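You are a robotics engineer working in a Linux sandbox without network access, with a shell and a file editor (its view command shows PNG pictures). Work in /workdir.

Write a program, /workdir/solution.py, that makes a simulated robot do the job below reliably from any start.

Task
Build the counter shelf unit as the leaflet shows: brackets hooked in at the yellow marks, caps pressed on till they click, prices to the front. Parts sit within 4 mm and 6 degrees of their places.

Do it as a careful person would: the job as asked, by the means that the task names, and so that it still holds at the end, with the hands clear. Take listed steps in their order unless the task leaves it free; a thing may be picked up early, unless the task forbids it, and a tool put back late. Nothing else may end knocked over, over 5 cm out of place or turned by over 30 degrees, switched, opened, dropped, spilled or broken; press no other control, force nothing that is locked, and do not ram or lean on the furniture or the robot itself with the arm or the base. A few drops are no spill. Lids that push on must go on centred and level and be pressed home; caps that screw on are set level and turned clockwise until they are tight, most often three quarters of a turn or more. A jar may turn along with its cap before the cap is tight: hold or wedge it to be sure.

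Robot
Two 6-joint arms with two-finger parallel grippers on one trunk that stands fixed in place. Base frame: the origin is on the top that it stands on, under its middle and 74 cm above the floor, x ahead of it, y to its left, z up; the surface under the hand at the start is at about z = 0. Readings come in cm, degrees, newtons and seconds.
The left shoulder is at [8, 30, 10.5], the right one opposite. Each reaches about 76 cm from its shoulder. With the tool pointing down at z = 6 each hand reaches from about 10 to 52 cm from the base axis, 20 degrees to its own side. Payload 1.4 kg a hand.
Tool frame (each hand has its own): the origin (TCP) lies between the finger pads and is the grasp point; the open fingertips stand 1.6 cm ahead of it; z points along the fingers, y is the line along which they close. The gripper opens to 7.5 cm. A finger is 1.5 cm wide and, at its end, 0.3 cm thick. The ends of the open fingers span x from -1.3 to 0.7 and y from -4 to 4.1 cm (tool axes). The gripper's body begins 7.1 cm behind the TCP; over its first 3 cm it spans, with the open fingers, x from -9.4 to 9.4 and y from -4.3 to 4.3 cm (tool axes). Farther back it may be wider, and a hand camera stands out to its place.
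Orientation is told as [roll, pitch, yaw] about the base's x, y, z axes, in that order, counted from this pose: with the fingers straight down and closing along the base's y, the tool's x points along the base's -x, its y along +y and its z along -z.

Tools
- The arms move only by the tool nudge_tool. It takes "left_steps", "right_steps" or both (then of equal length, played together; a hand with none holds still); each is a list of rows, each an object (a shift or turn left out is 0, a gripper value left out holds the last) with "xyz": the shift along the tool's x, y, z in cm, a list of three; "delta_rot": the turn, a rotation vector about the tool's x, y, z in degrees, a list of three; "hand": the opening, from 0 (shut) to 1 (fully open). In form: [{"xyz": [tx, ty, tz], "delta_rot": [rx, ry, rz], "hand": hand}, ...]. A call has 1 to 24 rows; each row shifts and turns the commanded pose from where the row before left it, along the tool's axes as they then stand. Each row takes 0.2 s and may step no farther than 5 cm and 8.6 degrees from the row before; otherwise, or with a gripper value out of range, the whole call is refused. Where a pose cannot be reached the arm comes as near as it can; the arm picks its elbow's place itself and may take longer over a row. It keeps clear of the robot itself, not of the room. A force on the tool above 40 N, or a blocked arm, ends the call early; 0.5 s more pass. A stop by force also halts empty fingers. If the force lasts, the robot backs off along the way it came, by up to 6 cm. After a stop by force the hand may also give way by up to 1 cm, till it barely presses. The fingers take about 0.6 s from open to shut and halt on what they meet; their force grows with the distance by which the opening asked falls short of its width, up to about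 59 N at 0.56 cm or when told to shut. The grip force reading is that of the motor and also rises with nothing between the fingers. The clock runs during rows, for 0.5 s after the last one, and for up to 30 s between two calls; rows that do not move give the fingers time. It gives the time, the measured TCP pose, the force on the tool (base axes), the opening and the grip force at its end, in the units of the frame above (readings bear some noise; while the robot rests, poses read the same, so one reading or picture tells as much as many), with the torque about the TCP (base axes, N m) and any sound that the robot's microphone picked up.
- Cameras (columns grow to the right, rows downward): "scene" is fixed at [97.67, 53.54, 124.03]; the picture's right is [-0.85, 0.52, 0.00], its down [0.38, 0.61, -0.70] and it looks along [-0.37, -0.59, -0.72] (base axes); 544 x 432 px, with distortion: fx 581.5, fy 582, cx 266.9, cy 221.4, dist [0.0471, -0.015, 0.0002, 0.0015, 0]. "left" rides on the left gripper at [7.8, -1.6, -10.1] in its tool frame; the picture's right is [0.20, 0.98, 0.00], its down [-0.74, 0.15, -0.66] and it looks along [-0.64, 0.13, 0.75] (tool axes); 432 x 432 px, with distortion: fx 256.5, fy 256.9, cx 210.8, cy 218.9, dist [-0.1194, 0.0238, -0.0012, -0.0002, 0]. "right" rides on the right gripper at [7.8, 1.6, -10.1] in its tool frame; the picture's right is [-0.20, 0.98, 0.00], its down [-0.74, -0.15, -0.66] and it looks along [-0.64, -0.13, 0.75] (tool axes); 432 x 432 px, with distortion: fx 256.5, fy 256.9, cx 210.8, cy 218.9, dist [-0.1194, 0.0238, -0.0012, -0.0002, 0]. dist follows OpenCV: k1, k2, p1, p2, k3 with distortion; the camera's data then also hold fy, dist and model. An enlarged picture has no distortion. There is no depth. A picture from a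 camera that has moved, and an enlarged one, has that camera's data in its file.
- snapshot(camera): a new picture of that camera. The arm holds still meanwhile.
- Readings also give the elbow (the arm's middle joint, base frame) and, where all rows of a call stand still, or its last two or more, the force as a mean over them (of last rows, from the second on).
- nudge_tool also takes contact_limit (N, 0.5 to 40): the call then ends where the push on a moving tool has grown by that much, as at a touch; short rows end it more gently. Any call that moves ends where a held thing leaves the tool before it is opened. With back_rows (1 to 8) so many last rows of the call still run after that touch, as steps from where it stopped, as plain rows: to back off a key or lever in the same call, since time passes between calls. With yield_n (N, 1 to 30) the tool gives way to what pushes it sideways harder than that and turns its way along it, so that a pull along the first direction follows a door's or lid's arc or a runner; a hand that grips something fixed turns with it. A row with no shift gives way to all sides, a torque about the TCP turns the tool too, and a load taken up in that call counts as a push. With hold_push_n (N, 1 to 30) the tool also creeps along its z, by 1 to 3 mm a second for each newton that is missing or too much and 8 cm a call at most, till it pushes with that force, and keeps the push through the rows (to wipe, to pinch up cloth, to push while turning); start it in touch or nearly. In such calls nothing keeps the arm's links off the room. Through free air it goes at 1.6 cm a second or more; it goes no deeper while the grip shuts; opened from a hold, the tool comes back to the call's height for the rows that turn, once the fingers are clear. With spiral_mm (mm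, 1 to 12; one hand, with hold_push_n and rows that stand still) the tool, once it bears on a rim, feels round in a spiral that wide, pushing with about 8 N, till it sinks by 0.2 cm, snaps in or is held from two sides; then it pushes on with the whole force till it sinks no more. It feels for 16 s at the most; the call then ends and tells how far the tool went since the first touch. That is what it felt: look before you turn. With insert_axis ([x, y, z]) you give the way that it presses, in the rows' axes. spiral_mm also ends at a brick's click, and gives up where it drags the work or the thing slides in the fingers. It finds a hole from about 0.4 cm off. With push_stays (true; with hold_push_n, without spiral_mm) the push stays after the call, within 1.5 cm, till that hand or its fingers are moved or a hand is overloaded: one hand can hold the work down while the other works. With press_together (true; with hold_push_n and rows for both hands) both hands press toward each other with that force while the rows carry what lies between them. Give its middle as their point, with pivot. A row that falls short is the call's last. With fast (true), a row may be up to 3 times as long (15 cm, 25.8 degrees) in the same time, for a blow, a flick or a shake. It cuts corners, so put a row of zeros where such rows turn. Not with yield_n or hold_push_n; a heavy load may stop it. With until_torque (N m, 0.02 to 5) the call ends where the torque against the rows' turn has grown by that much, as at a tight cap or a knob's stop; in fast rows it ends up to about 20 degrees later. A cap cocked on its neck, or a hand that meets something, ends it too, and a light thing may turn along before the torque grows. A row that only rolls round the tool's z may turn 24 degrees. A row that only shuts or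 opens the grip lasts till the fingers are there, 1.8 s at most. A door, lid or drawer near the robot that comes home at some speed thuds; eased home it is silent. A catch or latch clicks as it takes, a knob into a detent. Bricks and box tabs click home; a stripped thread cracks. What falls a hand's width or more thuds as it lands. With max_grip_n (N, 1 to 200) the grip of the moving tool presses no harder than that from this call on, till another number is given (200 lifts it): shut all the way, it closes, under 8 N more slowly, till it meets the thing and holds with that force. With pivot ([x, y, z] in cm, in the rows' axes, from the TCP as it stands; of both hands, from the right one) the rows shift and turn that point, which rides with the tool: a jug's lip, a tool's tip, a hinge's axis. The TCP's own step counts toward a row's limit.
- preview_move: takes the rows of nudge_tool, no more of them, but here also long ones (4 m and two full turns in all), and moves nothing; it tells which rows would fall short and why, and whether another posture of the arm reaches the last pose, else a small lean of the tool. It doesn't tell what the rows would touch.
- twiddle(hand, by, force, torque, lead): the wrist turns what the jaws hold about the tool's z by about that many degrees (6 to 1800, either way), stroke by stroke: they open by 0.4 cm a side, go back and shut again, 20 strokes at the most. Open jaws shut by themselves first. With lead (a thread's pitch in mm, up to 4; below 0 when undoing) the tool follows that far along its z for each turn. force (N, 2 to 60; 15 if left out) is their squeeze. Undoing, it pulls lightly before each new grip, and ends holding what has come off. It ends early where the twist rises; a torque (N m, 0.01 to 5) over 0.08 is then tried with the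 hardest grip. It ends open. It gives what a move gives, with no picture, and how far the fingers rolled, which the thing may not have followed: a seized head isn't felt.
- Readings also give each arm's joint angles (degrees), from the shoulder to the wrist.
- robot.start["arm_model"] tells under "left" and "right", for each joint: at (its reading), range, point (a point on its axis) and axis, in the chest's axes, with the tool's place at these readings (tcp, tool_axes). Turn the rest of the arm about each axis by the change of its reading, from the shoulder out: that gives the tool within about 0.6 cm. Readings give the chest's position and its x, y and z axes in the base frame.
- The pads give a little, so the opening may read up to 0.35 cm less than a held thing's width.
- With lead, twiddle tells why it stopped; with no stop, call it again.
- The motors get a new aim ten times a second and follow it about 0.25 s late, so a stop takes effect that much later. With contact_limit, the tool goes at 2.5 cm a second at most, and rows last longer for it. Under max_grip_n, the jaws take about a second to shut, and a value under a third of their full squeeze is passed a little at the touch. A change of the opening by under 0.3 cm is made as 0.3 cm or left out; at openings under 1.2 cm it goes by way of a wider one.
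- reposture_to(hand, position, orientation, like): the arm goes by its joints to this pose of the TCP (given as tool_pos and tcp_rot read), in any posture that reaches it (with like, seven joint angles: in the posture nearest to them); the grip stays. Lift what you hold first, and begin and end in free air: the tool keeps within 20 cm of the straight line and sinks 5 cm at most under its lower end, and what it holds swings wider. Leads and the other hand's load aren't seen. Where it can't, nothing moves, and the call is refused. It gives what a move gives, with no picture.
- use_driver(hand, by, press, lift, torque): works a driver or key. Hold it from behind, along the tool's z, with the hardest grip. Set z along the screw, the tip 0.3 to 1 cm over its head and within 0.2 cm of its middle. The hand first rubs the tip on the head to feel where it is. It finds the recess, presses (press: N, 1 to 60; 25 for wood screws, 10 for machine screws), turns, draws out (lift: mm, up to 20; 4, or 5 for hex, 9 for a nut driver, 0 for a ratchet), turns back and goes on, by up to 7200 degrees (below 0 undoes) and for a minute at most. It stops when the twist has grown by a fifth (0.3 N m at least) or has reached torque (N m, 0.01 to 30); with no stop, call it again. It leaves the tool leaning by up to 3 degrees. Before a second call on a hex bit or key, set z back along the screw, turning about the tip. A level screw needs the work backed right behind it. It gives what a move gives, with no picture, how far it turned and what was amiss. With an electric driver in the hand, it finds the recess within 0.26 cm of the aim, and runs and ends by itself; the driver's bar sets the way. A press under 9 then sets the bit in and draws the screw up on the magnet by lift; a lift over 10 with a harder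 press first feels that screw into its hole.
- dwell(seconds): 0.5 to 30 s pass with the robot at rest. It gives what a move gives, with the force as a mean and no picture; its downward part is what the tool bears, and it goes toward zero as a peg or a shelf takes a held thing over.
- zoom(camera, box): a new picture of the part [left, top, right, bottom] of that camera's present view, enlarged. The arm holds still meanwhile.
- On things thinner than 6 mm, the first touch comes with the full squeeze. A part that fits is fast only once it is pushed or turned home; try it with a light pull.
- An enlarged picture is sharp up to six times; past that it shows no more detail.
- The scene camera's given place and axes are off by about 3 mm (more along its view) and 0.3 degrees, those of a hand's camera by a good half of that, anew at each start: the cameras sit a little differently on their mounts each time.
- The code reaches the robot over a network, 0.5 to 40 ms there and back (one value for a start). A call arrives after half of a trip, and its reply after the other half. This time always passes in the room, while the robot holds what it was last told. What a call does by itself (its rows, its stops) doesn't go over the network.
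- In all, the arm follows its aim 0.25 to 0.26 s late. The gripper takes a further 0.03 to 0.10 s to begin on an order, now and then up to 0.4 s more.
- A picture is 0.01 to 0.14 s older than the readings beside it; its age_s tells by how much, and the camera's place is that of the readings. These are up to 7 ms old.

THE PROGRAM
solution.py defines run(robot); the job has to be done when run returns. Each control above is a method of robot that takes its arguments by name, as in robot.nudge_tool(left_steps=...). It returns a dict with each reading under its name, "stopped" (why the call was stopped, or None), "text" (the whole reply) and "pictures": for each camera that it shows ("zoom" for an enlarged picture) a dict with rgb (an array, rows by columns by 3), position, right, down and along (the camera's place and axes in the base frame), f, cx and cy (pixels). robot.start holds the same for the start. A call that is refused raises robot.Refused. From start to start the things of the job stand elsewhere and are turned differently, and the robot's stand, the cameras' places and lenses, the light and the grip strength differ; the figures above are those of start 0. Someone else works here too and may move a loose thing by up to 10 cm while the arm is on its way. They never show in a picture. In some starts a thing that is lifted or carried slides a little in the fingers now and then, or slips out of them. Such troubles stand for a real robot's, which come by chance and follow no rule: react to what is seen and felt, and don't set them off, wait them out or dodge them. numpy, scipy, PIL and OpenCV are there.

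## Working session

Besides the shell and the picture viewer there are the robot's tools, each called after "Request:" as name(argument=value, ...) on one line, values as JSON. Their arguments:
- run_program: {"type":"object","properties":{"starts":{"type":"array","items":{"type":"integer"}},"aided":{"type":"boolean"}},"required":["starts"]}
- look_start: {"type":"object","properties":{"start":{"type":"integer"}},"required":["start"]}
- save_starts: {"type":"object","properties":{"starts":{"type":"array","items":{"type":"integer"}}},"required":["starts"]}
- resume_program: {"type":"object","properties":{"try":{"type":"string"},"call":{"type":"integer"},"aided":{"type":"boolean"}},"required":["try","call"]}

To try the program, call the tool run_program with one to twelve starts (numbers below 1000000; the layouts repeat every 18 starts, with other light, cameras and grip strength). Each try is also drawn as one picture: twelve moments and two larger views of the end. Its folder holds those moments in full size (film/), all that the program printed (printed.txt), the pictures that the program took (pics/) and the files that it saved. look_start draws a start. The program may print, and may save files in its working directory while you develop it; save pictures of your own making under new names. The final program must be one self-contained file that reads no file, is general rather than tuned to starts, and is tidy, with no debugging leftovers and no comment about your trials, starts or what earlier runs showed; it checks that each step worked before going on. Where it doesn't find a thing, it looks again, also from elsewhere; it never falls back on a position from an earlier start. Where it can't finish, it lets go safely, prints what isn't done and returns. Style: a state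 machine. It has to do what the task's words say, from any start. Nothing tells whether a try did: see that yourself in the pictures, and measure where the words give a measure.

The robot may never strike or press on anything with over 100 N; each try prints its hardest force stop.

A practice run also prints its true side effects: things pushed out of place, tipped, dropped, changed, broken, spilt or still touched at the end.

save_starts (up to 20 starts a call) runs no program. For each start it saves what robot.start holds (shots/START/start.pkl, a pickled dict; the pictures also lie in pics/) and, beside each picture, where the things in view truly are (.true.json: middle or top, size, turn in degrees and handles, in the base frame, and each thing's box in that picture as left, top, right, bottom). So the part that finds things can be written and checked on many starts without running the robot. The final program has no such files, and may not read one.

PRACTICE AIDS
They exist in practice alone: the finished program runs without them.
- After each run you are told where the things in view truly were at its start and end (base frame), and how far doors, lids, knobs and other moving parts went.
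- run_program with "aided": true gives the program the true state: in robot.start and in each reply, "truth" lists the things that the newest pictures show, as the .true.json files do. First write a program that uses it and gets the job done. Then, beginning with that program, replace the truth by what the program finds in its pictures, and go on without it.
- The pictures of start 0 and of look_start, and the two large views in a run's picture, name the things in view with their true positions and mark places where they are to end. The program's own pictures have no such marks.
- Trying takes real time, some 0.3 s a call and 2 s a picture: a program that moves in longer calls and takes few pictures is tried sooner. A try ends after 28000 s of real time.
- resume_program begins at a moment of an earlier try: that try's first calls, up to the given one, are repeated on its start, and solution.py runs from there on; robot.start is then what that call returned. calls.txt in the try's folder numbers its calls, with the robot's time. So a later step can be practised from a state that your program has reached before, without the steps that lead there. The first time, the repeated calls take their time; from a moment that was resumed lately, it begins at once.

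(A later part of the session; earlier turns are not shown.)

```bash
cd /workdir && F=$(ls runs/075_start1095/pics/*.png | awk -F/ '{split($NF,a,"_"); if (a[1]+0>=990) print a[1]+0, $0}' | sort -n | cut -d' ' -f2); echo $F | wc -w; python mont.py tmp/m.png 10 0.3 $F; sed -n 985,1135p runs/075_start1095/calls.txt | awk '{printf "%s:%s:%s ", $1,$2,substr($4,1,3)}'; cat src/70_grasp.py; cat dev/har.py
```

```text
67
985:1507.6:nud 986:1508.3:rep 987:1511.9:nud 988:1511.9:zoo 989:1513.4:rep 990:1516.8:nud 991:1516.8:zoo 992:1516.8:zoo 993:1517.1:zoo 994:1548.7:nud 995:1549.8:rep 996:1552.8:nud 997:1552.8:zoo 998:1552.8:zoo 999:1554.7:nud 1000:1555.9:nud 1001:1557.0:nud 1002:1557.0:zoo 1003:1558.7:nud 1004:1560.7:nud 1005:1562.2:nud 1006:1563.5:nud 1007:1565.7:nud 1008:1566.4:rep 1009:1569.7:nud 1010:1569.8:zoo 1011:1571.7:rep 1012:1575.2:nud 1013:1575.2:zoo 1014:1575.3:zoo 1015:1575.7:zoo 1016:1606.8:nud 1017:1607.7:rep 1018:1609.9:nud 1019:1609.9:zoo 1020:1609.9:zoo 1021:1611.6:nud 1022:1612.8:nud 1023:1613.9:nud 1024:1613.9:zoo 1025:1615.2:nud 1026:1616.9:nud 1027:1619.0:nud 1028:1621.2:nud 1029:1622.5:nud 1030:1624.6:nud 1031:1625.3:rep 1032:1628.9:nud 1033:1628.9:zoo 1034:1630.3:rep 1035:1633.9:nud 1036:1633.9:zoo 1037:1633.9:zoo 1038:1634.5:zoo 1039:1665.8:nud 1040:1666.8:rep 1041:1669.9:nud 1042:1670.0:zoo 1043:1670.0:zoo 1044:1671.8:nud 1045:1672.9:nud 1046:1674.2:nud 1047:1674.2:zoo 1048:1676.1:nud 1049:1677.3:nud 1050:1678.4:nud 1051:1679.9:nud 1052:1682.3:nud 1053:1684.6:nud 1054:1685.9:nud 1055:1688.1:nud 1056:1688.8:rep 1057:1692.4:nud 1058:1692.4:zoo 1059:1694.1:rep 1060:1697.6:nud 1061:1697.6:zoo 1062:1697.7:zoo 1063:1698.0:zoo 1064:1729.3:nud 1065:1730.2:rep 1066:1732.4:nud 1067:1732.4:zoo 1068:1732.4:zoo 1069:1734.2:nud 1070:1735.5:nud 1071:1736.6:nud 1072:1736.6:zoo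 1073:1738.3:nud 1074:1740.2:nud 1075:1741.8:nud 1076:1743.1:nud 1077:1745.3:nud 1078:1746.0:rep 1079:1749.5:nud 1080:1749.6:zoo 1081:1751.2:rep 1082:1754.7:nud 1083:1754.7:zoo 1084:1754.8:zoo 1085:1755.4:zoo 1086:1786.9:nud 1087:1787.8:rep 1088:1791.2:nud 1089:1791.2:zoo 1090:1791.2:zoo 1091:1793.1:nud 1092:1794.2:nud 1093:1795.4:nud 1094:1795.4:zoo 1095:1797.1:nud 1096:1798.8:nud 1097:1800.5:nud 1098:1801.9:nud 1099:1804.2:nud 1100:1805.0:rep 1101:1808.5:nud 1102:1808.5:zoo 1103:1809.9:rep 1104:1813.8:nud 1105:1813.8:zoo 1106:1813.8:zoo 1107:1814.1:zoo 1108:1845.6:nud 1109:1846.6:rep 1110:1849.0:nud 1111:1849.0:zoo 1112:1849.0:zoo 1113:1850.8:nud 1114:1851.9:nud 1115:1851.9:zoo 1116:1853.5:nud 1117:1855.5:nud 1118:1857.0:nud 1119:1858.3:nud 1120:1860.5:nud 1121:1861.2:rep 1122:1864.5:nud 1123:1864.6:zoo 1124:1865.9:rep 1125:1869.3:nud 1126:1869.3:zoo 1127:1869.3:zoo 1128:1870.9:nud 1129:1873.0:nud 1130:1873.8:rep 1131:1876.7:nud 1132:1878.0:nud 1133:1880.2:nud 1134:1880.9:rep 1135:1882.2:nud 

# ---------------------------------------------------------------- where the parts go and how to hold them

def hook_way(z):
    return [(3.0, 0, z + 0.9), (1.15, 0, z + 0.9), (1.3, 0, z)]


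# In the leaflet's order: what bears each part, and its way in the bearers' axes: in free air, just entered, seated.
UPRIGHTS = ('upright 1', 'upright 2')
STEPS = {
    **{f'upright {k + 1}': (('base',), [(-6.2, y, 5.7), (-6.2, y, 3.2), (-6.2, y, 0.6)]) for k, y in enumerate((-11, 11))},
    **{f'panel {k + 1}': (UPRIGHTS, [(-0.76, 0, 26.6), (-0.76, 0, 24.4), (-0.76, 0, 4.48 + 7 * k)]) for k in range(3)},
    **{f'cap {k + 1}': ((UPRIGHTS[k],), [(0, 0, 27.5), (0, 0, 26.15), (0, 0, 26)]) for k in range(2)},
}
for tier, height in ((1, 10.26), (2, 22.26)):
    STEPS.update({f'bracket {2 * tier - 1 + k}': ((UPRIGHTS[k],), hook_way(height)) for k in range(2)})
    STEPS[f'shelf {tier}'] = (f'bracket {2 * tier - 1}', f'bracket {2 * tier}'), [(5.6, 0, 1.9), (5.35, 0, 0.1), (5.33, 0, 0)]
    STEPS[f'rail {tier}'] = (f'shelf {tier}',), [(4.98, 0, 5.6), (4.98, 0, 3.7), (4.98, 0, 3.35)]

LIFT = {'upright': 6, 'panel': 7.5, 'cap': 3, 'bracket': 4, 'shelf': 4, 'rail': 4}
WIDTHS = {'base': (4.5, 27, 5), 'rack': (25, 5, 4), 'upright': (2.6, 2.8, 27), 'panel': (0.3, 20.4, 7), 'cap': (2.95, 2.95, 1.5),
          'bracket': (12, 0.3, 1.84), 'shelf': (0.25, 0.25, 1.04), 'rail': (0.92, 23.6, 2.6)}  # between the pads, along each axis
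SYMMETRY = {'panel': (0, 180), 'cap': range(0, 360, 15)}


def way_of(world, name):
    """The poses that a part goes through to its seat, as its bearers now stand."""
    bearers, offsets = STEPS[name]
    poses = [world.pose(bearer) for bearer in bearers]
    if len(poses) == 1:
        return np.array([poses[0] @ at(*offset) for offset in offsets])
    ends = zip(carry(poses[0], offsets), carry(poses[1], offsets))
    return np.array([axes_pose((a + b) / 2, np.cross(unit(b - a), UP), unit(b - a), UP) for a, b in ends])


def sits_right(world, name, leeway=1.0):
    miss = unscrew(inv(way_of(world, name)[-1]) @ world.pose(name))
    return norm(miss[3:]) < 0.35 * leeway and norm(miss[:2 if name.startswith('cap') else 3]) < 5 * leeway


PAD, TIP = at(0.1, 0, 0.9), at(z=1.6)  # the middle of the pads and the ends of the fingers, in the tool's axes
GRIP_TORQUE = 10  # N cm that the pads bear before a part swings between them


def pinches(points, yaws, tilts, roll=0):
    return [(*point, roll, yaw, tilt) for point in points for yaw in yaws for tilt in tilts]


class Grasps:
    """Tool poses in a part's axes: the pads at a point, the fingers rolled about x, turned about z and then tilted."""

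    def __init__(self, kind, best, rows):
        shape, rows = SHAPES[kind], np.array(rows, float)
        poses = turn(0, rows[:, 3]) @ turn(2, rows[:, 4]) @ turn(1, -rows[:, 5]) @ DOWN
        poses[:, :3, 3] = rows[:, :3]
        self.kind, self.turns, poses = kind, turn(2, np.array(SYMMETRY.get(kind, [0]))), poses @ inv(PAD)
        bodies = [hand_balls('right', self.opening(T)) for T in poses]
        clear = [(shape.distance(carry(T, body[:, :3])) - body[:, 3])[body[:, 2] < -3].min() > 0.5 for T, body in zip(poses, bodies)]
        self.poses, self.rows = poses[clear], rows[clear]
        levers = (self.rows[:, :3] - best) * (1 - np.abs(self.poses[:, :3, 1]))
        self.flaw = 0.004 * norm(levers) ** 2 + 0.0005 * np.abs(self.rows[:, 5]) + 0.003 * self.rows[:, 3]
        self.flaw += (WEIGHTS.get(kind, 0) * norm(levers[:, :2]) / GRIP_TORQUE) ** 4 / 4

    def width(self, grasps):
        axis = np.abs(grasps[..., :3, 1]).argmax(-1)
        across_heel = (self.kind == 'bracket') & (axis == 2) & (grasps[..., 0, 3] < 5)
        return np.array(WIDTHS[self.kind])[axis] + 3.3 * across_heel

    def opening(self, grasps):
        return np.clip(1.3 * self.width(grasps) + 0.8, 1.5, 7.5)

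    def room(self, world, hand, name, way, poses=None):
        """For each grasp, the room that the arm has along a way of the part, and the part's best turn about its own axis."""
        poses = self.poses if poses is None else poses
        gaps, openings = np.zeros((len(poses), len(self.turns))), self.opening(poses)
        for opening in set(openings):
            ways = np.array(way) @ self.turns[:, None] @ poses[openings == opening, None, None]
            gaps[openings == opening] = Space(world, hand, opening, [name], alone=True).room(ways)
        return gaps.max(1), self.turns[gaps.argmax(1)]


ALL_ROUND = range(-180, 180, 10)
FACE_ON = np.r_[-120:-59:10, 60:121:10]  # for a part that lies flat
GRASPS = {kind: Grasps(kind, *family) for kind, family in {
    'base': ((-6.24, 0, 3.7), pinches([(-6.24, y, 3.7) for y in (-11.5, -8, -4, 0, 4, 8, 11.5)], (90, 270), range(-60, 61, 10))),
    'rack': ((0, 8.17, 3.3), pinches([(x, 8.17, 3.3) for x in range(-9, 10, 3)], (0, 180), range(-30, 31, 15))),
    'upright': ((0, 0, 12), pinches([(0, 0, z) for z in (10, 14, 18, 22)], (0, 90, 180, 270), range(-110, 111, 10))),
    'panel': ((0, 0, 5.9), pinches([(0, y, 5.9) for y in np.r_[-7.5:-5.5:0.25, -5:9]], (270,), np.arange(-60, 71, 7.5))
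              + pinches([(0.63, y, 3.5) for y in (-4, 0, 4)], (0, 180), FACE_ON, 90)),
    'cap': ((0, 0, 1), pinches([(0, 0, 1.0)], (0,), range(-45, 61, 5)) + pinches([(0, 0, 0.5)], (0,), range(135, 241, 15))),
    'bracket': ((5, 0, -2), pinches([(x, 0, -0.8) for x in (2.5, 4, 6, 7, 8, 9, 10)] + [(2.5, 0, -2.5), (4, 0, -2.5), (5.3, 0, -2.4),
                                    (6.5, 0, -2), (2, 0, -4.2)], (0, 180), ALL_ROUND) + pinches([(10.7, 0, -0.47)], (0, 180), ALL_ROUND, 90)
                + pinches([(1, -0.63, -2.6), (10.7, -0.63, -0.47)], (0, 180), range(-40, 41, 10), 90)
                + pinches([(1, 0.63, -2.6), (10.7, 0.63, -0.47)], (0, 180), range(140, 221, 10), 90)),
    'shelf': ((0.5, 0, 1.4), pinches([(4.98, y, 1.4) for y in (-8, -6.5, -5, -3.5, -2, 0, 2, 3.5, 5, 6.5, 8)], (90, 270), range(-50, 66, 5))
              + pinches([(-3.9, y, -0.28) for y in (-2, 0, 2)], (0, 180), FACE_ON, 90)),
    'rail': ((0, 0, 0), pinches([(0, y, -0.2) for y in range(-8, 9, 2)], (90, 270), range(-50, 66, 5))
             + pinches([(0, y, -2.4) for y in (-6, -3, 0, 3, 6)], (90, 270), range(150, 241, 10))
             + pinches([(x, y, -1.3) for x in (-0.3, 0.3) for y in (-5, 0, 5)], (0, 180), FACE_ON, 90)),
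}.items()}


def room_to_fit(world, hand, name, poses=None):
    start, entered, seat = way_of(world, name)
    way = [start] + [between(seat, entered, share) for share in np.arange(0, 1, 8 / norm((seat - entered)[:3, 3]))]
    return GRASPS[kind_of(name)].room(world, hand, name, way, poses)


def room_to_pick(world, hand, name, poses=None):
    T = world.pose(name)
    return GRASPS[kind_of(name)].room(world, hand, name, [T, at(z=LIFT[kind_of(name)]) @ T], poses)
# development harness: logging, checkpoints, resume
import lib
from aid import *
import traceback
OPT=dict(truth=False,stop=lambda job,state:False,fits=True,moves=True,recover=True)
class Count:
    def __init__(s,robot,n): s.__dict__.update(robot=robot,n=n,truth={})
    def __getattr__(s,k):
        f=getattr(s.robot,k)
        if k in('start','Refused'): return f
        def g(**kw):
            s.n+=1;r=f(**kw)
            if k in('zoom','snapshot'):
                t=r.get('truth') or [];s.truth[s.n]=s.__dict__['last']=t if isinstance(t,list) else t.get('things',[])
            extra=[l[:200] for l in r['text'].split('\n') if l and 'joints allow' not in l and 'stop' not in l[:8] and not l.startswith(('time_s','left_','right_','chest','truth','picture'))] if k not in('zoom','snapshot') else []
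            if r['stopped'] or extra: print('  !',s.n,r['stopped'],extra)
            return r
        return g
J=[None]
def f2(v): return ' '.join('%.2f'%x for x in np.ravel(v))
SAID={}
def terr(w,truth):
    E={}
    for t in truth:
        N=[n for n in w.things() if kind_of(n)==KIND.get(t['name'])]
        if N and 'centre' in t:
            D={n:carry(w.pose(n),MID[kind_of(n)])-t['centre'] for n in N};n=min(D,key=lambda n:norm(D[n]))
            if n not in E or norm(D[n])>norm(E[n][0]): E[n]=D[n],t
    return E
def audit(s,truth,name=None):
    for n,(e,t) in terr(s.world,truth).items():
        if norm(e)>(.5 if n==name else .8) and norm(e-SAID.get(n,0))>.5: print('Truth',s.robot.n,n,'in '+str(s.world.parent[n]),'off by',e.round(1),'at',t['centre'],'tilt',t.get('tilt'));SAID[n]=e
        elif norm(e)<.4: SAID.pop(n,None)
def patch():
    fit0,rec0=lib.fit,lib.recognise;S=[]
    def fit(*a,**k): S.append(fit0(*a,**k));return S[-1]
    fs=lambda:' '.join('%.0f/%.0f'%tuple(100*x) if x[1] else '%.0f'%(100*x[0]) for x in S)
    def recognise(w,views,names,*a,**kw):
        S.clear();w0=copy.deepcopy(w);who=names[0] if len(names)==1 else views[0].camera;before=w.pose(who);ok=rec0(w,views,names,*a,**kw);n=J[0].robot.n
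        if OPT.get('quiet') or not S: return ok
        if len(names)==1 or S and ((len(S)>1 and S[0][0]) or 0<S[0][0]<.8) or OPT.get('all'): print('  see',n,who,fs(),'moved '+f2(unscrew(inv(before)@w.pose(who))) if ok else 'FAILED')
        if OPT['fits'] and (len(names)==1 or n<45): tile([overlay(w,v,kit(w),1.3) for v in views],3,'v%03d.jpg'%n)
        return ok
    lib.fit,lib.recognise=fit,recognise
    g0=Rig.glide
    def glide(s,hand,T,*a,**kw):
        r=g0(s,hand,T,*a,**kw);E=s.world.pose(hand)
        if OPT['moves'] and sys._getframe(1).f_code.co_name not in OPT.get('mute',('settle','slide','back_up','let_go','advance','seat')): print('   gl',s.robot.n,sys._getframe(1).f_code.co_name,hand[0],'err',f2((E-T)[:3,3]),'|',f2(T[:3,:3]@unscrew(inv(T)@E)[:3]),'F',wrench(s,hand)[:3].round(),'' if kw.get('push') is None else kw['push'][3:].round(1))
        if sys._getframe(1).f_code.co_name in('advance','seat'): show(s,sys._getframe(1).f_code.co_name[:3])
        return r
    f0=Hands.feel
    def feel(s,n,g,d,F,W): f0(s,n,g,d,F,W);show(s,'w%.2f'%W)
    Hands.feel=feel
    def show(s,lab):
            n=s.todo[0];print('   ',lab,s.robot.n,'F%.1f'%norm(s.push.get(s.world.parent[n],np.zeros(6))[3:]),'part',f2(unscrew(inv(way_of(s.world,n)[-1])@s.world.pose(n))[[3,4,5]]),'|',' '.join('%.1f'%x for x in unscrew(inv(way_of(s.world,n)[-1])@s.world.pose(n))[:3]))
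    Rig.glide=glide
    l0=Eyes.look
    def look(s,name,cameras,points=None,size=1.):
        n=s.robot.n;w=copy.deepcopy(s.world);w.cov=w.cov.astype(np.float32);t=time.process_time()
        try: l0(s,name,cameras,points,size)
        finally: audit(s,[t for k in range(n+1,s.robot.n+1) for t in s.robot.truth.get(k,[])],name);pickle.dump(dict(w=w,name=name,cameras=cameras,size=size,n=n,truth=[s.robot.truth.pop(k,None) for k in range(n+1,s.robot.n+1)],state=sys._getframe(1).f_code.co_name,cpu=time.process_time()-t),open('l%04d.pkl'%n,'wb'))
    Eyes.look=look
    k0=Eyes.take_stock
    def take_stock(s):
        k0(s);audit(s,s.robot.last)
        if s.stage=='calibrate' and s.robot.last:
            E=terr(s.world,s.robot.last);e=np.array([x[0] for x in E.values()]);print('  cal',e.mean(0).round(2),'worst',list(E)[norm(e).argmax()],norm(e).max().round(2))
            for h in SIDE: print('  cal',h,s.world.value[h+' zeros'].round(1),unscrew(inv(RECKONED[h].foot)@s.world.value[h+' foot']).round(1))
    Eyes.take_stock=take_stock
    p0=Rig.grip
    def grip(s,hand,o):
        p0(s,hand,o)
        if o==0: print('  grip',s.robot.n,hand,s.world.opening[hand],s.reply[hand+'_grasp_force'])
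    Rig.grip=grip
    s0=Eyes.search
    def search(s,cam,members,*a):
        S.clear();r=s0(s,cam,members,*a);n=next(iter(members));print('  search',s.robot.n,cam,n,fs()[:60],xyy(s.world.pose(n)) if r else 'NONE');return r
    Eyes.search=search
    fp0=Eyes.find_part
    def find_part(s,n):
        S.clear();r=fp0(s,n);T=s.world.pose(n);print('Find',s.robot.n,n,r,fs()[:60],carry(T,MID[kind_of(n)]).round(1),'tilt %.0f'%np.degrees(np.arccos(min(T[2,2],1))));audit(s,s.robot.truth.get(s.robot.n-1,[]),n);return r
    Eyes.find_part=find_part
    h0=Eyes.hunt
    def hunt(s,n,views,span,*a):
        pickle.dump(dict(w=s.world,name=n,span=span,n=s.robot.n,cams=[v.camera.split()[0] for v in views],truth=s.robot.truth.get(s.robot.n-1,[])+s.robot.truth.get(s.robot.n,[])),open('h%04d.pkl'%s.robot.n,'wb'))
        return h0(s,n,views,span,*a)
    Eyes.hunt=hunt
    r0=Hands.reach
    def reach(s,hand,name,grasp,*a,**k):
        G=GRASPS[kind_of(name)];print('  reach',hand,name,G.rows[np.abs(G.poses-grasp).sum((1,2)).argmin()],s.world.arm(hand).posture(s.world.pose(name)@grasp).round());return r0(s,hand,name,grasp,*a,**k)
    Hands.reach=reach
def key(reply): return 'st_%.1f_%s.pkl'%(reply['time_s'],'_'.join('%.0f'%v for v in reply['right_tool_pos']))
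def go(robot,**opt):
    OPT.update(opt);patch()
    if robot.start['time_s']>0:
        if 'resume' not in OPT:
            for d in sorted(glob.glob('/workdir/runs/*_start*'))[::-1]:
                for l in open(d+'/calls.txt') if glob.glob(d+'/c0_*') else []:
                    p=l.split()
                    if len(p)>2 and p[1]=='%.1f'%robot.start['time_s'] and 'resume' not in OPT:
                        for f in glob.glob(f'{d}/c{p[0]}_*_{OPT.get("at","")}*.pkl'):
                            if norm(np.array(pickle.load(open(f,'rb'))[0]['reply']['right_tool_pos'])-robot.start['right_tool_pos'])<.1: OPT['resume']=d.split('/')[-1],int(p[0])
                if 'resume' in OPT: break
        f=glob.glob('/workdir/runs/%s/**/c%d_*.pkl'%OPT['resume'],recursive=True);f=sorted(f,key=lambda x:int(x.split('_')[-2]))[OPT.get('nth',-1)]
        job=Job.__new__(Job);d,name,n=pickle.load(open(f,'rb'));job.__dict__.update(d);job.robot=Count(robot,n);state=getattr(job,OPT.get('state',name))
        print('resumed',f,robot.start['time_s'],job.reply['time_s']);job.take(robot.start)
    else:
        job=Job(Count(robot,0));state=job.survey
        if OPT['truth']: Job.find_kit=lambda s:from_truth(s.world,which(robot))
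    J[0]=job;k=0;seen=[]
    if 'first' in OPT: OPT['first'](job)
    while state:
        k+=1;print('==',job.robot.n,state.__name__,job.todo[:1],'t%.0f cpu%.0f'%(job.reply['time_s'],time.process_time()),flush=True)
        d={a:b for a,b in job.__dict__.items() if a!='robot'};d['reply']={a:b for a,b in job.reply.items() if a!='pictures'}
        for v in job.lens.values(): v.rgb=v.image=None
        pickle.dump((d,state.__name__,job.robot.n),open('c%d_%d_%s.pkl'%(job.robot.n,k,state.__name__.replace('_','')),'wb'))
        seen.append((state.__name__,len(job.todo)))
        if OPT['stop'](job,state.__name__): break
        try: state=job.attempt(state) if OPT['recover'] else state()
        except Exception: print('FAILED',[(f.name,f.lineno) for f in traceback.extract_tb(sys.exc_info()[2])][1:],repr(sys.exc_info()[1]));break
    print('END',job.todo,job.faults)
    if 'last' in OPT: OPT['last'](job)
import sys
```

View /workdir/tmp/m.png

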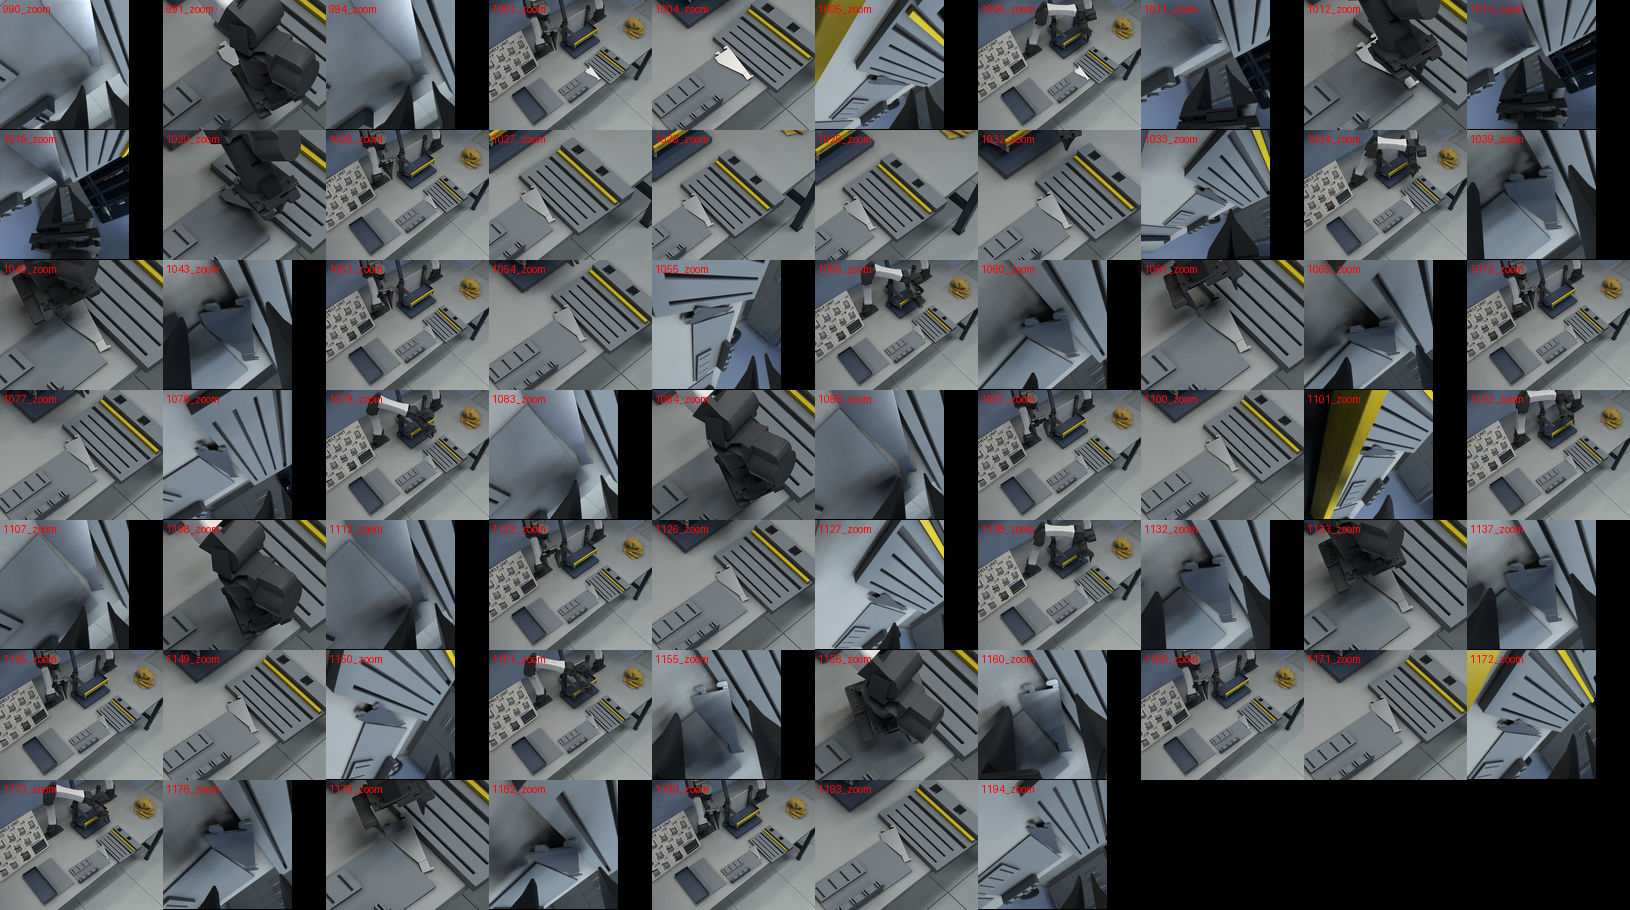

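```bash
cd /workdir && P=runs/075_start1095/pics; python mont.py tmp/m.png 3 1 $P/1004_zoom.png $P/1043_zoom.png $P/1054_zoom.png $P/1137_zoom.png $P/1149_zoom.png $P/1160_zoom.png; cat dev/drops.py; cat dr; sed -n '/bracket/,+3p' src/25_parts.py | head -50; ls runs | tail -45 | tr '\n' ' '
```

```text
# development: drop parts from the lift and record views
from har import *
def drops(job,names,seed=0):
    w=job.world;rng=np.random.default_rng(seed)
    for name in names:
        try:
            G=GRASPS[kind_of(name)]
            c,hand,k=min((c.min(),h,c.argmin()) for h in SIDE for c in [cramp(room_to_pick(w,h,name)[0])+.3*G.flaw+rng.uniform(0,.2,len(G.flaw))])
            if np.isinf(c): print('no grasp',name);continue
            grasp=G.poses[k];job.rest(OTHER[hand]);grasp=room_to_pick(w,hand,name,grasp[None])[1][0]@grasp
            job.reach(hand,name,grasp);job.take_hold(hand,name,grasp);origin=w.pose(name)
            w.put(name,inv(grasp),np.zeros(6),hand);h=LIFT[kind_of(name)]*rng.uniform(.8,1.4)
            job.glide(hand,at(*rng.normal(size=2)*.2,h)@w.pose(hand),.15,shake=1.)
            w.put(name,w.pose(name),np.zeros(6));last=w.pose(name);job.grip(hand,w.opening[hand]+1.3)
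            job.glide(hand,at(z=3)@w.pose(hand));w.put(name,origin,np.zeros(6));job.rest(hand)
            val=w.value.pop(name);mid=carry(origin,shape_of(name).middle);rec=[]
            for k in range(2):
                opts=postures_to_see(w,hand,mid*(1,1,0),(30,45),floor=20);job.travel(hand,opts[rng.integers(len(opts))])
                R=norm(shape_of(name).high-shape_of(name).low)/2+8;P=mid*(1,1,0)+box((-R,R),(-R,R),(0,8))
                views=[job.zoom(c,P) for c in('scene',hand)]
                for v in views: job.align(v)
                rec.append((copy.deepcopy(w),views))
                for v in views: v.image=None
            T=[t for t in job.robot.truth[job.robot.n-1] if KIND.get(t['name'])==kind_of(name) and 'centre' in t]
            T=[t for t in T if all(norm(carry(w.pose(n),MID[kind_of(n)])-t['centre'])>.6 for n in w.things() if kind_of(n)==kind_of(name))]
            print('Drop',job.robot.n,name,'h%.1f'%h,mid.round(1),[(t['centre'],t.get('yaw'),t.get('tilt')) for t in T])
            pickle.dump(dict(name=name,origin=origin,last=last,rec=rec,truth=T),open('d%04d.pkl'%job.robot.n,'wb'))
            w.value[name]=val
        except Trouble as t:
            print('Trouble',name,t)
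            for h in SIDE:
                with contextlib.suppress(Trouble): job.let_go(h)
def slips(names,seed=0,high=(.8,1.5)):
    """emulate a slip-out in the lift, once for each named part"""
    left=list(names);g0=Rig.settle;rng=np.random.default_rng(seed)
    def settle(s,hand,T,*a,**k):
        if sys._getframe(1).f_code.co_name=='pick' and s.todo[0] in left:
            n=s.todo[0];left.remove(n);h=LIFT[kind_of(n)]*(rng.uniform(*high)-1);s.glide(hand,at(*rng.normal(size=2)*.3,h)@T)
            s.grip(hand,s.world.opening[hand]+1.3)
            if kind_of(n)!='upright': s.grip(hand,0)
            raise Trouble('emulated slip %.1f'%h)
        return g0(s,hand,T,*a,**k)
    Rig.settle=settle
def tumbles(names=None,p=1.,seed=None):
    """emulate a slip-out while carrying, once for each named part"""
    d0=Rig.drive;S={}
    def drive(s,hand,path,*a,**k):
        if sys._getframe(1).f_code.co_name=='travel' and s.world.riders(hand):
            if not S: S['rng']=np.random.default_rng(int(1e4*abs(s.world.pose('rack')[0,3])) if seed is None else seed);S['left']=[n for n in names or STEPS if S['rng'].random()<p];print('will drop',S['left'])
            if s.todo[0] in S['left']:
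                S['left'].remove(s.todo[0]);P=[s.world.posture(hand),*path]
                fine=np.concatenate([np.linspace(a,b,int(np.abs(b-a).max())+2) for a,b in zip(P,P[1:])]);f=S['rng'].uniform(.1,1)
                d0(s,hand,fine[1:int(f*len(fine))+2],*a,**k);n=s.todo[0];T=s.world.pose(n)
                s.grip(hand,s.world.opening[hand]+1.3)
                if kind_of(n)!='upright': s.grip(hand,0)
                raise Trouble('emulated slip at %s'%carry(T,shape_of(n).middle).round())
        return d0(s,hand,path,*a,**k)
    Rig.drive=drive
def backpass(job):
    w=job.world;G=GRASPS['shelf'];n='shelf 2';job.todo[:]=[n]
    k=(cramp(room_to_pick(w,'right',n)[0])+G.flaw).argmin();g=G.poses[k];job.reach('right',n,g);job.take_hold('right',n,g);job.origin=w.pose(n)
    w.put(n,inv(g),np.zeros(6),'right');job.glide('right',at(z=4)@w.pose('right'),.15,shake=1.)
    for rep in range(4):
        h=w.parent[n];job.look(n,[h,'scene']);print('hold',unscrew(w.value[n]@g).round(1))
        c=passing_costs(G,h,inv(w.value[n])[None],G.poses)[0]+G.flaw+RNG.uniform(0,.1,len(G.flaw))+9*((G.rows[:,3]==0) if h=='right' else (G.rows[:,3]!=0)|(G.rows[:,4]!=90)|(G.rows[:,5]<30))
        for i,k in enumerate(np.argsort(c)[:12]):
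            m=meeting_pose(w,n,G.poses[k])
            if m is not None: break
        print('meeting',i,c[k].round(2),None if m is None else (m[:3,3].round(),m[2,:3].round(1)));g=G.poses[k];job.meeting=m,g
        try: job.hand_over()
        except Trouble as t: print('Trouble',t);job.recover()
def capflip(job):
    w=job.world;G=GRASPS['cap'];job.todo[:]=['cap 1','cap 2']
    for n,tip in(('cap 1',180),('cap 2',90)):
        if job.todo[0]!=n: break
        h='right';r,T=room_to_pick(w,h,n);k=(cramp(r)+G.flaw-(tip==90)*.01*np.abs(G.rows[:,5])).argmin();g=T[k]@G.poses[k];job.rest('left');job.reach(h,n,g);job.take_hold(h,n,g);job.origin=w.pose(n)
        w.put(n,inv(g),np.zeros(6),h);job.glide(h,at(z=4)@w.pose(h),.15,shake=1.)
        if tip==180:
            job.look(n,[h,'scene']);P=np.concatenate(G.turns[:,None]@G.poses[G.rows[:,5]>100]);c=passing_costs(G,h,inv(w.value[n])[None],P)[0]
            for k in np.argsort(c)[:12]:
                m=meeting_pose(w,n,P[k])
                if m is not None: break
            job.meeting=m,P[k];job.hand_over();job.rest(h);h='left';job.look(n,[h,'scene'])
        S=np.array([at(*RNG.uniform((15,-25),(42,25)),1.7 if tip==90 else 1.3)@turn(2,RNG.uniform(0,360))@turn(1,tip)@turn(2,RNG.uniform(0,360))@at(z=-.7)@inv(w.value[n]) for _ in range(3000)])
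        ways=np.stack([at(z=4)@S,S],1);k=(Space(w,h,ignore=[n]).room(ways)+Space(w,h,floor=-5).room(ways,6)).argmax()
        job.move_to(h,ways[k,0]);job.settle(h,ways[k,0]);job.glide(h,ways[k,1]);w.put(n,at(*w.pose(n)[:2,3]+RNG.normal(size=2)),np.zeros(6));job.let_go(h)
        job.stage='pick';state=job.recover;rest=job.todo[1:];job.todo[:]=[n]
        while state and job.todo:
            print('==',job.robot.n,state.__name__,job.todo[:1]);state=job.attempt(state)
        job.todo+=rest
    print('LEFT',job.todo)
def short(job):
    job.todo[:]=['upright 1','upright 2','cap 1','cap 2','bracket 1','rail 1'];p0,g0,done=Job.pick,Job.give_up,set()
    def pick(s):
        n=s.todo[0]
        if s.lies_loose(n) and n not in done and 'cap' not in n: done.add(n);return s.rake
        return p0(s)
    def give_up(s):
        g0(s);n=s.todo.pop(0);print('SKIP',n);s.visits.clear();s.failed.clear();s.world.put(n,at(90,0,-70),np.zeros(6),'base')
        return s.pick if s.todo else None
    Job.pick,Job.give_up=pick,give_up;lib.MOST_VISITS=5
def raildrop(job):
    w=job.world;n='rail 1';job.todo[:]=[n]
    state=job.pick
    while state and state.__name__!='bring': state=job.attempt(state)
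    h=w.parent[n];job.look(n,[h,'scene']);job.rest(OTHER[h])
    S=np.array([w.pose('base')@at(10,RNG.uniform(-8,8),1.6)@turn(2,RNG.choice([0,180]))@turn(1,RNG.choice([-1,1])*RNG.uniform(28,45))@at(z=1.3)@inv(w.value[n]) for _ in range(300)])
    S=np.array([at(.7*np.sign(T[0,2]))@T for T in S])
    ways=np.stack([at(z=4)@S,S],1);k=Space(w,h,ignore=[n]).room(ways).argmax()
    job.move_to(h,ways[k,0]);job.settle(h,ways[k,0]);job.glide(h,ways[k,1]);w.put(n,w.pose(n),np.zeros(6));job.let_go(h)
    job.stage='pick';state=job.recover
    while state and state.__name__!='bring':
        print('==',job.robot.n,state.__name__,job.todo[:1]);state=job.attempt(state)
    print('LEFT',state and state.__name__,w.opening)
#!/bin/bash
# usage: dr run [n]  prints drops and recoveries
for d in /workdir/runs/${1}*; do echo "## $(basename $d)"; awk '/^==/{s=$2" "$4$5} /^Find/{n=split($0,a,"[");print $2,"Find",$5,a[n];f=$2;next} /^Truth/{if($2==f){n=split($0,a," at ");print "    true",a[n]};next} /^(move_base|will)/{next} /^[a-zA-Z]/{print s": "$0}' $d/log.txt | tr -d "[]',"| tr -s ' ' | cut -c1-100 | head -n ${2:-22}; done
def bracket_shape():
    y = (-0.15, 0.15)
    solids = [prism([(0, 0), (9, 0), (9, -1.54), (1.9, -5.2), (0, -5.2)], 1, y),
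              box((9, 11.06), y, (-1.54, 0)), box((10.58, 11.06), y, (0, 0.6))]
# Each part has its front towards x. The rack holds uprights, panels and rails, the tray brackets, the board shelves.
SHAPES = {
    'base': base_shape(),
    'upright': upright_shape(),
    'bracket': bracket_shape(),
    'shelf': shelf_shape(),
    'rail': Shape([box((-0.46, 0.46), (-11.79, 11.79), (-2.6, 0))]),
    'rack': Shape([box((-12.5, 12.5), (-10.53, 5.66), (0, 2)), box((-12.5, 12.5), (5.66, 10.68), (0, 4))]),
WEIGHTS = {'upright': 2.6, 'panel': 0.7, 'cap': 0.1, 'bracket': 0.5, 'shelf': 1.5, 'rail': 0.3}  # newtons
HOMES = {'upright 1': ('rack', at(2, 8.28, 0.4)), 'upright 2': ('rack', at(-8, 8.28, 0.4)),
         **{f'panel {k + 1}': ('rack', at(0, -2.24 - 3.3 * k, 0.4) @ turn(2, 90)) for k in range(3)},
         **{f'rail {k + 1}': ('rack', at(0, 1.08 + 3.2 * k, 2.98) @ turn(2, 90)) for k in range(2)},
         **{f'bracket {k + 1}': ('tray', at(0, 1.16 - 4.2 * k, 5.8)) for k in range(4)},
         **{f'shelf {k + 1}': ('board', at(6.2 - 12.4 * k, 0, 1.45)) for k in range(2)}}
# Centres and radius of balls that cover the rack's slots for panels, and its sockets for uprights.
HOLLOWS = (box(np.arange(-10.4, 10.5, 0.4), (-2.24, -5.54, -8.84), (2,)), 0.55), (box((2, -8), (8.28,), (4,)), 2.2)
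070_start171 071_start1008 071_start1009 071_start1011 071_start1013 071_start1015 071_start1016 071_start1017 071_start1018 071_start1021 071_start1022 071_start1024 071_start1025 072_start1028 072_start1030 072_start1031 072_start1032 072_start1034 072_start1038 072_start1052 072_start1070 073_start1027 073_start1029 073_start1033 073_start1035 073_start1036 073_start1039 074_start1040 074_start1041 074_start1042 074_start1043 074_start1045 074_start1047 075_start1085 075_start1086 075_start1087 075_start1088 075_start1089 075_start1090 075_start1091 075_start1092 075_start1093 075_start1094 075_start1095 075_start1096 
```

View /workdir/tmp/m.png

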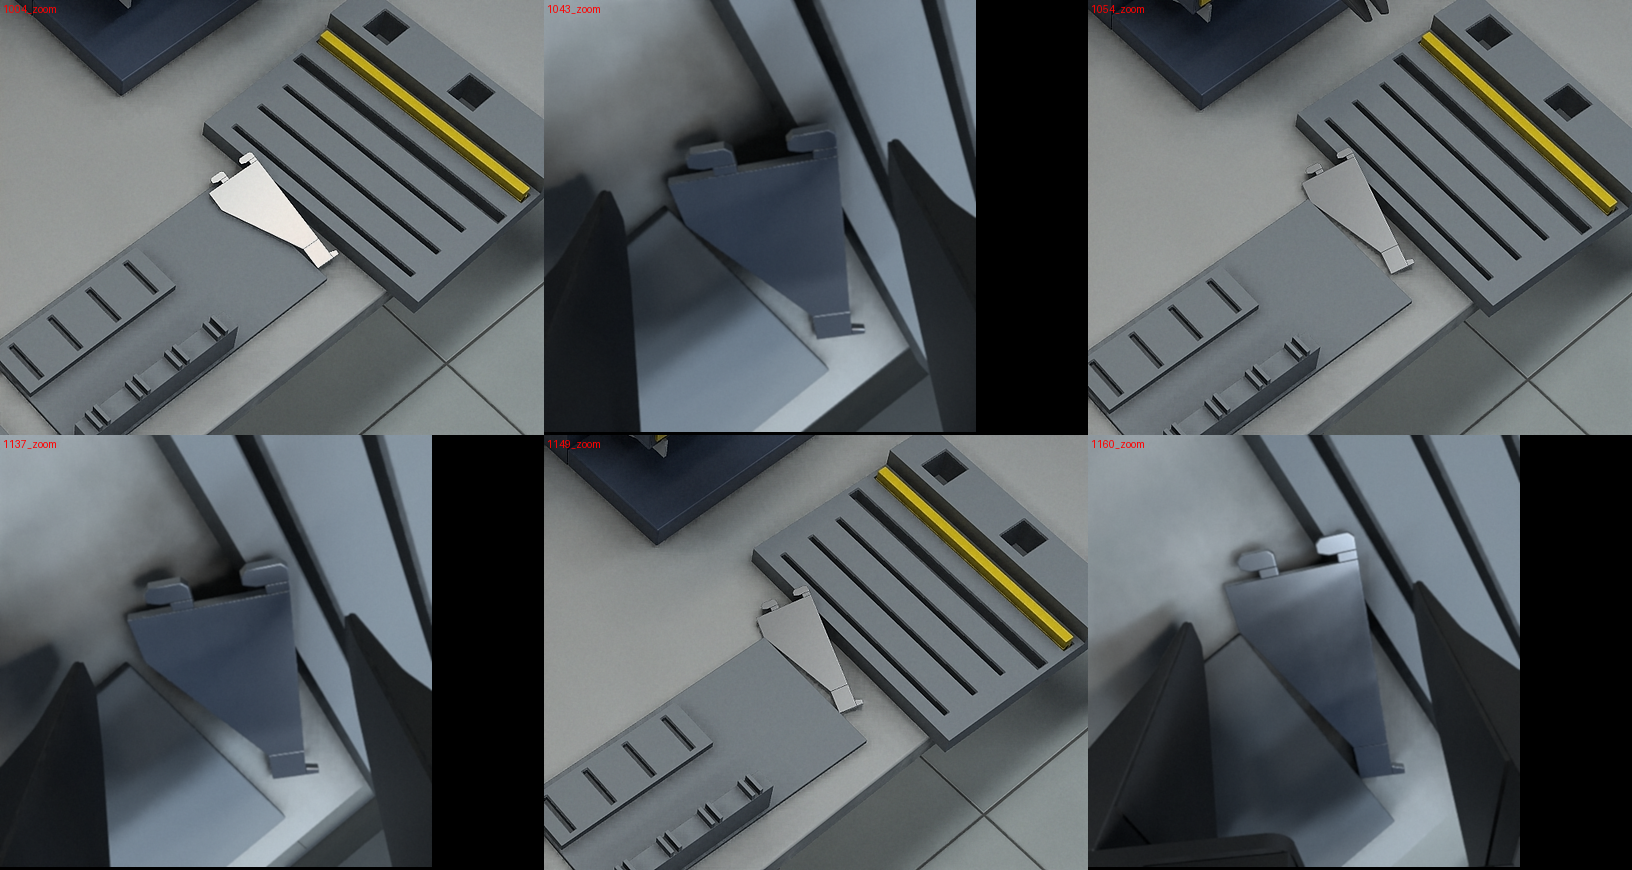

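```bash
cd /workdir && P=runs/075_start1088/pics; F=$(ls $P/*.png | awk -F/ '{split($NF,a,"_"); print a[1]+0, $0}' | sort -n | cut -d' ' -f2 | tail -22); python mont.py tmp/m.png 6 0.5 $(ls $P/*.png | awk -F/ '{split($NF,a,"_"); print a[1]+0, $0}' | sort -n | cut -d' ' -f2 | sed -n '4,5p') $F; L=$(echo $F | awk '{print $NF}'); cat ${L%.png}.json; cat src/75_site.py | sed -n 1,44p; cat src/40_vision.py | sed -n 1,60p; tail -100 runs/075_start1088/calls.txt | awk '{printf "%s:%s:%s ", $1,$2,substr($4,1,3)}'
```

```text
{"position": [59.32, -104.59, 93.42], "right": [0.8728, 0.4881, 0.0], "down": [0.3778, -0.6756, -0.6331], "along": [-0.309, 0.5526, -0.7741], "f": 1358.6, "cx": 160.5, "cy": 617.7, "age_s": 0.075}

# ---------------------------------------------------------------- where to build

SITE = at(22)  # midway between the arms


def ground_gap(poses, shape, T):
    """The gap on the table between the base, in each of these poses, and a shape in the pose T."""
    own, other = box(*zip(SHAPES['base'].low[:2], SHAPES['base'].high[:2]), (0,)), carry(T, shape.bounds)
    gaps = []
    for frame in (poses, np.broadcast_to(flat(T), poses.shape)):
        a, b = (inv(frame) @ P @ np.c_[points, np.ones(len(points))].T for P, points in ((poses, own), (np.eye(4), other)))
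        gaps.append(np.maximum(a.min(-1) - b.max(-1), b.min(-1) - a.max(-1))[..., :2].max(-1))
    return np.max(gaps, 0)


def final_site(rack_home):
    """Where the base leaves the rack room near its old place: farther back and, where the pole forbids that, turned."""
    depth = SHAPES['base'].high[0] - SHAPES['rack'].low[0]
    place = at(np.clip(rack_home[0, 3] - depth + 2.5, 14.3, 19))
    sites = place @ turn(2, np.sign(rack_home[1, 3]) * np.arange(13))
    return sites[np.argmin(np.maximum(depth - (inv(sites) @ rack_home)[:, 0, 3], 4.2))]


def cheapest_cells(tolls, start, goal):
    """The cheapest chain of neighbouring cells through a grid of tolls, or None."""
    steps = box(*[(-1, 0, 1)] * 3).astype(int)
    costs = np.full(tolls.shape, 1e9)
    costs[goal] = 0
    for _ in range(sum(tolls.shape)):
        costs = np.minimum(costs, tolls + grey_erosion(costs, structure=-norm(steps).reshape(3, 3, 3)))
    costs, cells = np.pad(costs, 1, constant_values=1e9), [np.array(start)]
    while tuple(cells[-1]) != goal:
        ahead = costs[tuple((cells[-1] + steps + 1).T)] + norm(steps)
        if ahead.min() > 1e8:
            return None
        cells.append(cells[-1] + steps[ahead.argmin()])
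    return cells


def way_to_site(world):
    """How far the rack must give, and the poses by which the base then slides to its site."""
    start, rack = world.pose('base'), world.pose('rack')


# ---------------------------------------------------------------- fitting shapes to pictures

class View:
    """A picture, with the lens that took it."""

    def __init__(self, camera, picture):
        self.camera, self.rgb = camera, picture['rgb']
        self.image = cv2.GaussianBlur(self.rgb.astype(np.float32), (0, 0), 0.7)
        self.size = np.array(self.rgb.shape[1::-1])
        self.focal = np.array([picture['f'], picture.get('fy', picture['f'])])
        self.centre = np.array([picture['cx'], picture['cy']])
        self.dist = np.zeros(5) if picture.get('dist') is None else np.array(picture['dist'])
        smooth = cv2.blur(self.image, (1, 7))
        self.grain = max(np.median(norm(smooth[:, 2:] - smooth[:, :-2])) / 2, 0.15)

    def pixels(self, points):
        """Pixels of points in the camera's axes; far outside the picture for what lies out of sight."""
        rays = (points[..., :2] / np.maximum(points[..., 2:], 1e-3)).clip(-3, 3)
        if not self.dist.any():
            return rays * self.focal + self.centre
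        x, y = np.moveaxis(rays, -1, 0)
        k1, k2, p1, p2, k3 = self.dist
        r = x * x + y * y
        scale = np.where(r < 1.6 * norm(self.size / 2 / self.focal) ** 2, 1 + r * (k1 + r * (k2 + r * k3)), 1)
        return np.stack([x * scale + 2 * p1 * x * y + p2 * (r + 2 * x * x),
                         y * scale + 2 * p2 * x * y + p1 * (r + 2 * y * y)], -1) * self.focal + self.centre

    def shows(self, pixels, rim=4):
        return ((pixels > rim) & (pixels < self.size - 1 - rim)).all(-1)

    def colours(self, pixels):
        pixels = pixels.astype(np.float32)
        return cv2.remap(self.image, pixels[..., 0], pixels[..., 1], cv2.INTER_LINEAR, borderMode=cv2.BORDER_REPLICATE)

    def steps_across(self, pixels, normals, reach):
        """The clearest steps of colour along each normal: their offsets in pixels and their weights."""
        offsets = np.arange(-reach - 2, reach + 3)
        line = pixels[:, None] + offsets[:, None] * normals[:, None]
        along = (normals[:, ::-1] * (1, -1))[:, None]
        profile = np.mean([self.colours(line + t * along) for t in (-3, -1.5, 0, 1.5, 3)], axis=0)
        slope = norm(profile[:, 2:] - profile[:, :-2]) / 2
        before, here, after = slope[:, :-2], slope[:, 1:-1], slope[:, 2:]
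        strength = np.maximum(here - 2.5 * self.grain, 0) * ((here > before) & (here >= after))
        weights = strength / (strength + 2 * self.grain + 0.01 * profile[:, 2:-2].mean(2))
        places = offsets[2:-2] + (0.5 * (after - before) / np.maximum(2 * here - before - after, 1e-6)).clip(-1, 1)
        best = np.argsort(-weights, axis=1)[:, :min(2 + reach // 5, 8)]
        return np.take_along_axis(places, best, 1), np.take_along_axis(weights, best, 1)


class Outline:
    """The visible edge points of some things in a view, and how far each moves across its edge per unknown."""

    def __init__(self, world, view, names, spacing=6):
        camera, camera_twists = world.frame(view.camera)
        eye, back, rows, self.twists = camera[:3, 3], inv(camera), [], []
        for number, name in enumerate(names):
            shape, (T, twists) = shape_of(name), world.frame(name)
            k = np.flatnonzero(shape.facing(carry(inv(T), eye)))
1214:1702.8:zoo 1215:1704.5:rep 1216:1709.4:nud 1217:1711.1:rep 1218:1714.9:nud 1219:1714.9:zoo 1220:1715.0:zoo 1221:1715.0:zoo 1222:1717.9:nud 1223:1719.0:nud 1224:1720.2:nud 1225:1721.3:nud 1226:1721.3:zoo 1227:1721.4:zoo 1228:1721.5:zoo 1229:1723.3:nud 1230:1723.3:zoo 1231:1723.4:zoo 1232:1723.4:zoo 1233:1725.8:nud 1234:1727.4:nud 1235:1728.9:nud 1236:1730.3:nud 1237:1731.6:nud 1238:1731.7:zoo 1239:1731.7:zoo 1240:1731.8:zoo 1241:1734.0:nud 1242:1735.1:nud 1243:1736.7:nud 1244:1738.4:nud 1245:1739.6:nud 1246:1739.6:zoo 1247:1739.7:zoo 1248:1739.7:zoo 1249:1741.8:nud 1250:1743.9:nud 1251:1744.0:zoo 1252:1744.0:zoo 1253:1744.1:zoo 1254:1744.8:zoo 1255:1745.8:rep 1256:1750.7:nud 1257:1752.2:nud 1258:1753.4:rep 1259:1757.8:nud 1260:1757.8:zoo 1261:1757.8:zoo 1262:1759.6:nud 1263:1760.8:nud 1264:1760.8:zoo 1265:1762.5:nud 1266:1763.8:nud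 1267:1765.1:nud 1268:1766.5:nud 1269:1767.8:nud 1270:1769.2:nud 1271:1770.5:nud 1272:1771.7:nud 1273:1773.0:nud 1274:1775.3:nud 1275:1775.3:zoo 1276:1775.4:zoo 1277:1775.7:zoo 1278:1776.7:rep 1279:1779.0:nud 1280:1779.0:zoo 1281:1779.1:zoo 1282:1780.9:nud 1283:1782.0:nud 1284:1783.2:nud 1285:1783.2:zoo 1286:1785.3:nud 1287:1786.7:nud 1288:1788.0:nud 1289:1790.1:nud 1290:1790.2:zoo 1291:1790.2:zoo 1292:1790.4:zoo 1293:1791.6:rep 1294:1793.9:nud 1295:1793.9:zoo 1296:1794.0:zoo 1297:1795.7:nud 1298:1796.8:nud 1299:1798.0:nud 1300:1799.1:nud 1301:1800.3:nud 1302:1801.4:nud 1303:1801.4:zoo 1304:1803.1:nud 1305:1805.0:nud 1306:1806.3:nud 1307:1808.4:nud 1308:1808.4:zoo 1309:1808.5:zoo 1310:1808.7:zoo 1311:1809.5:rep 1312:1813.3:nud 1313:1813.3:zoo 
```

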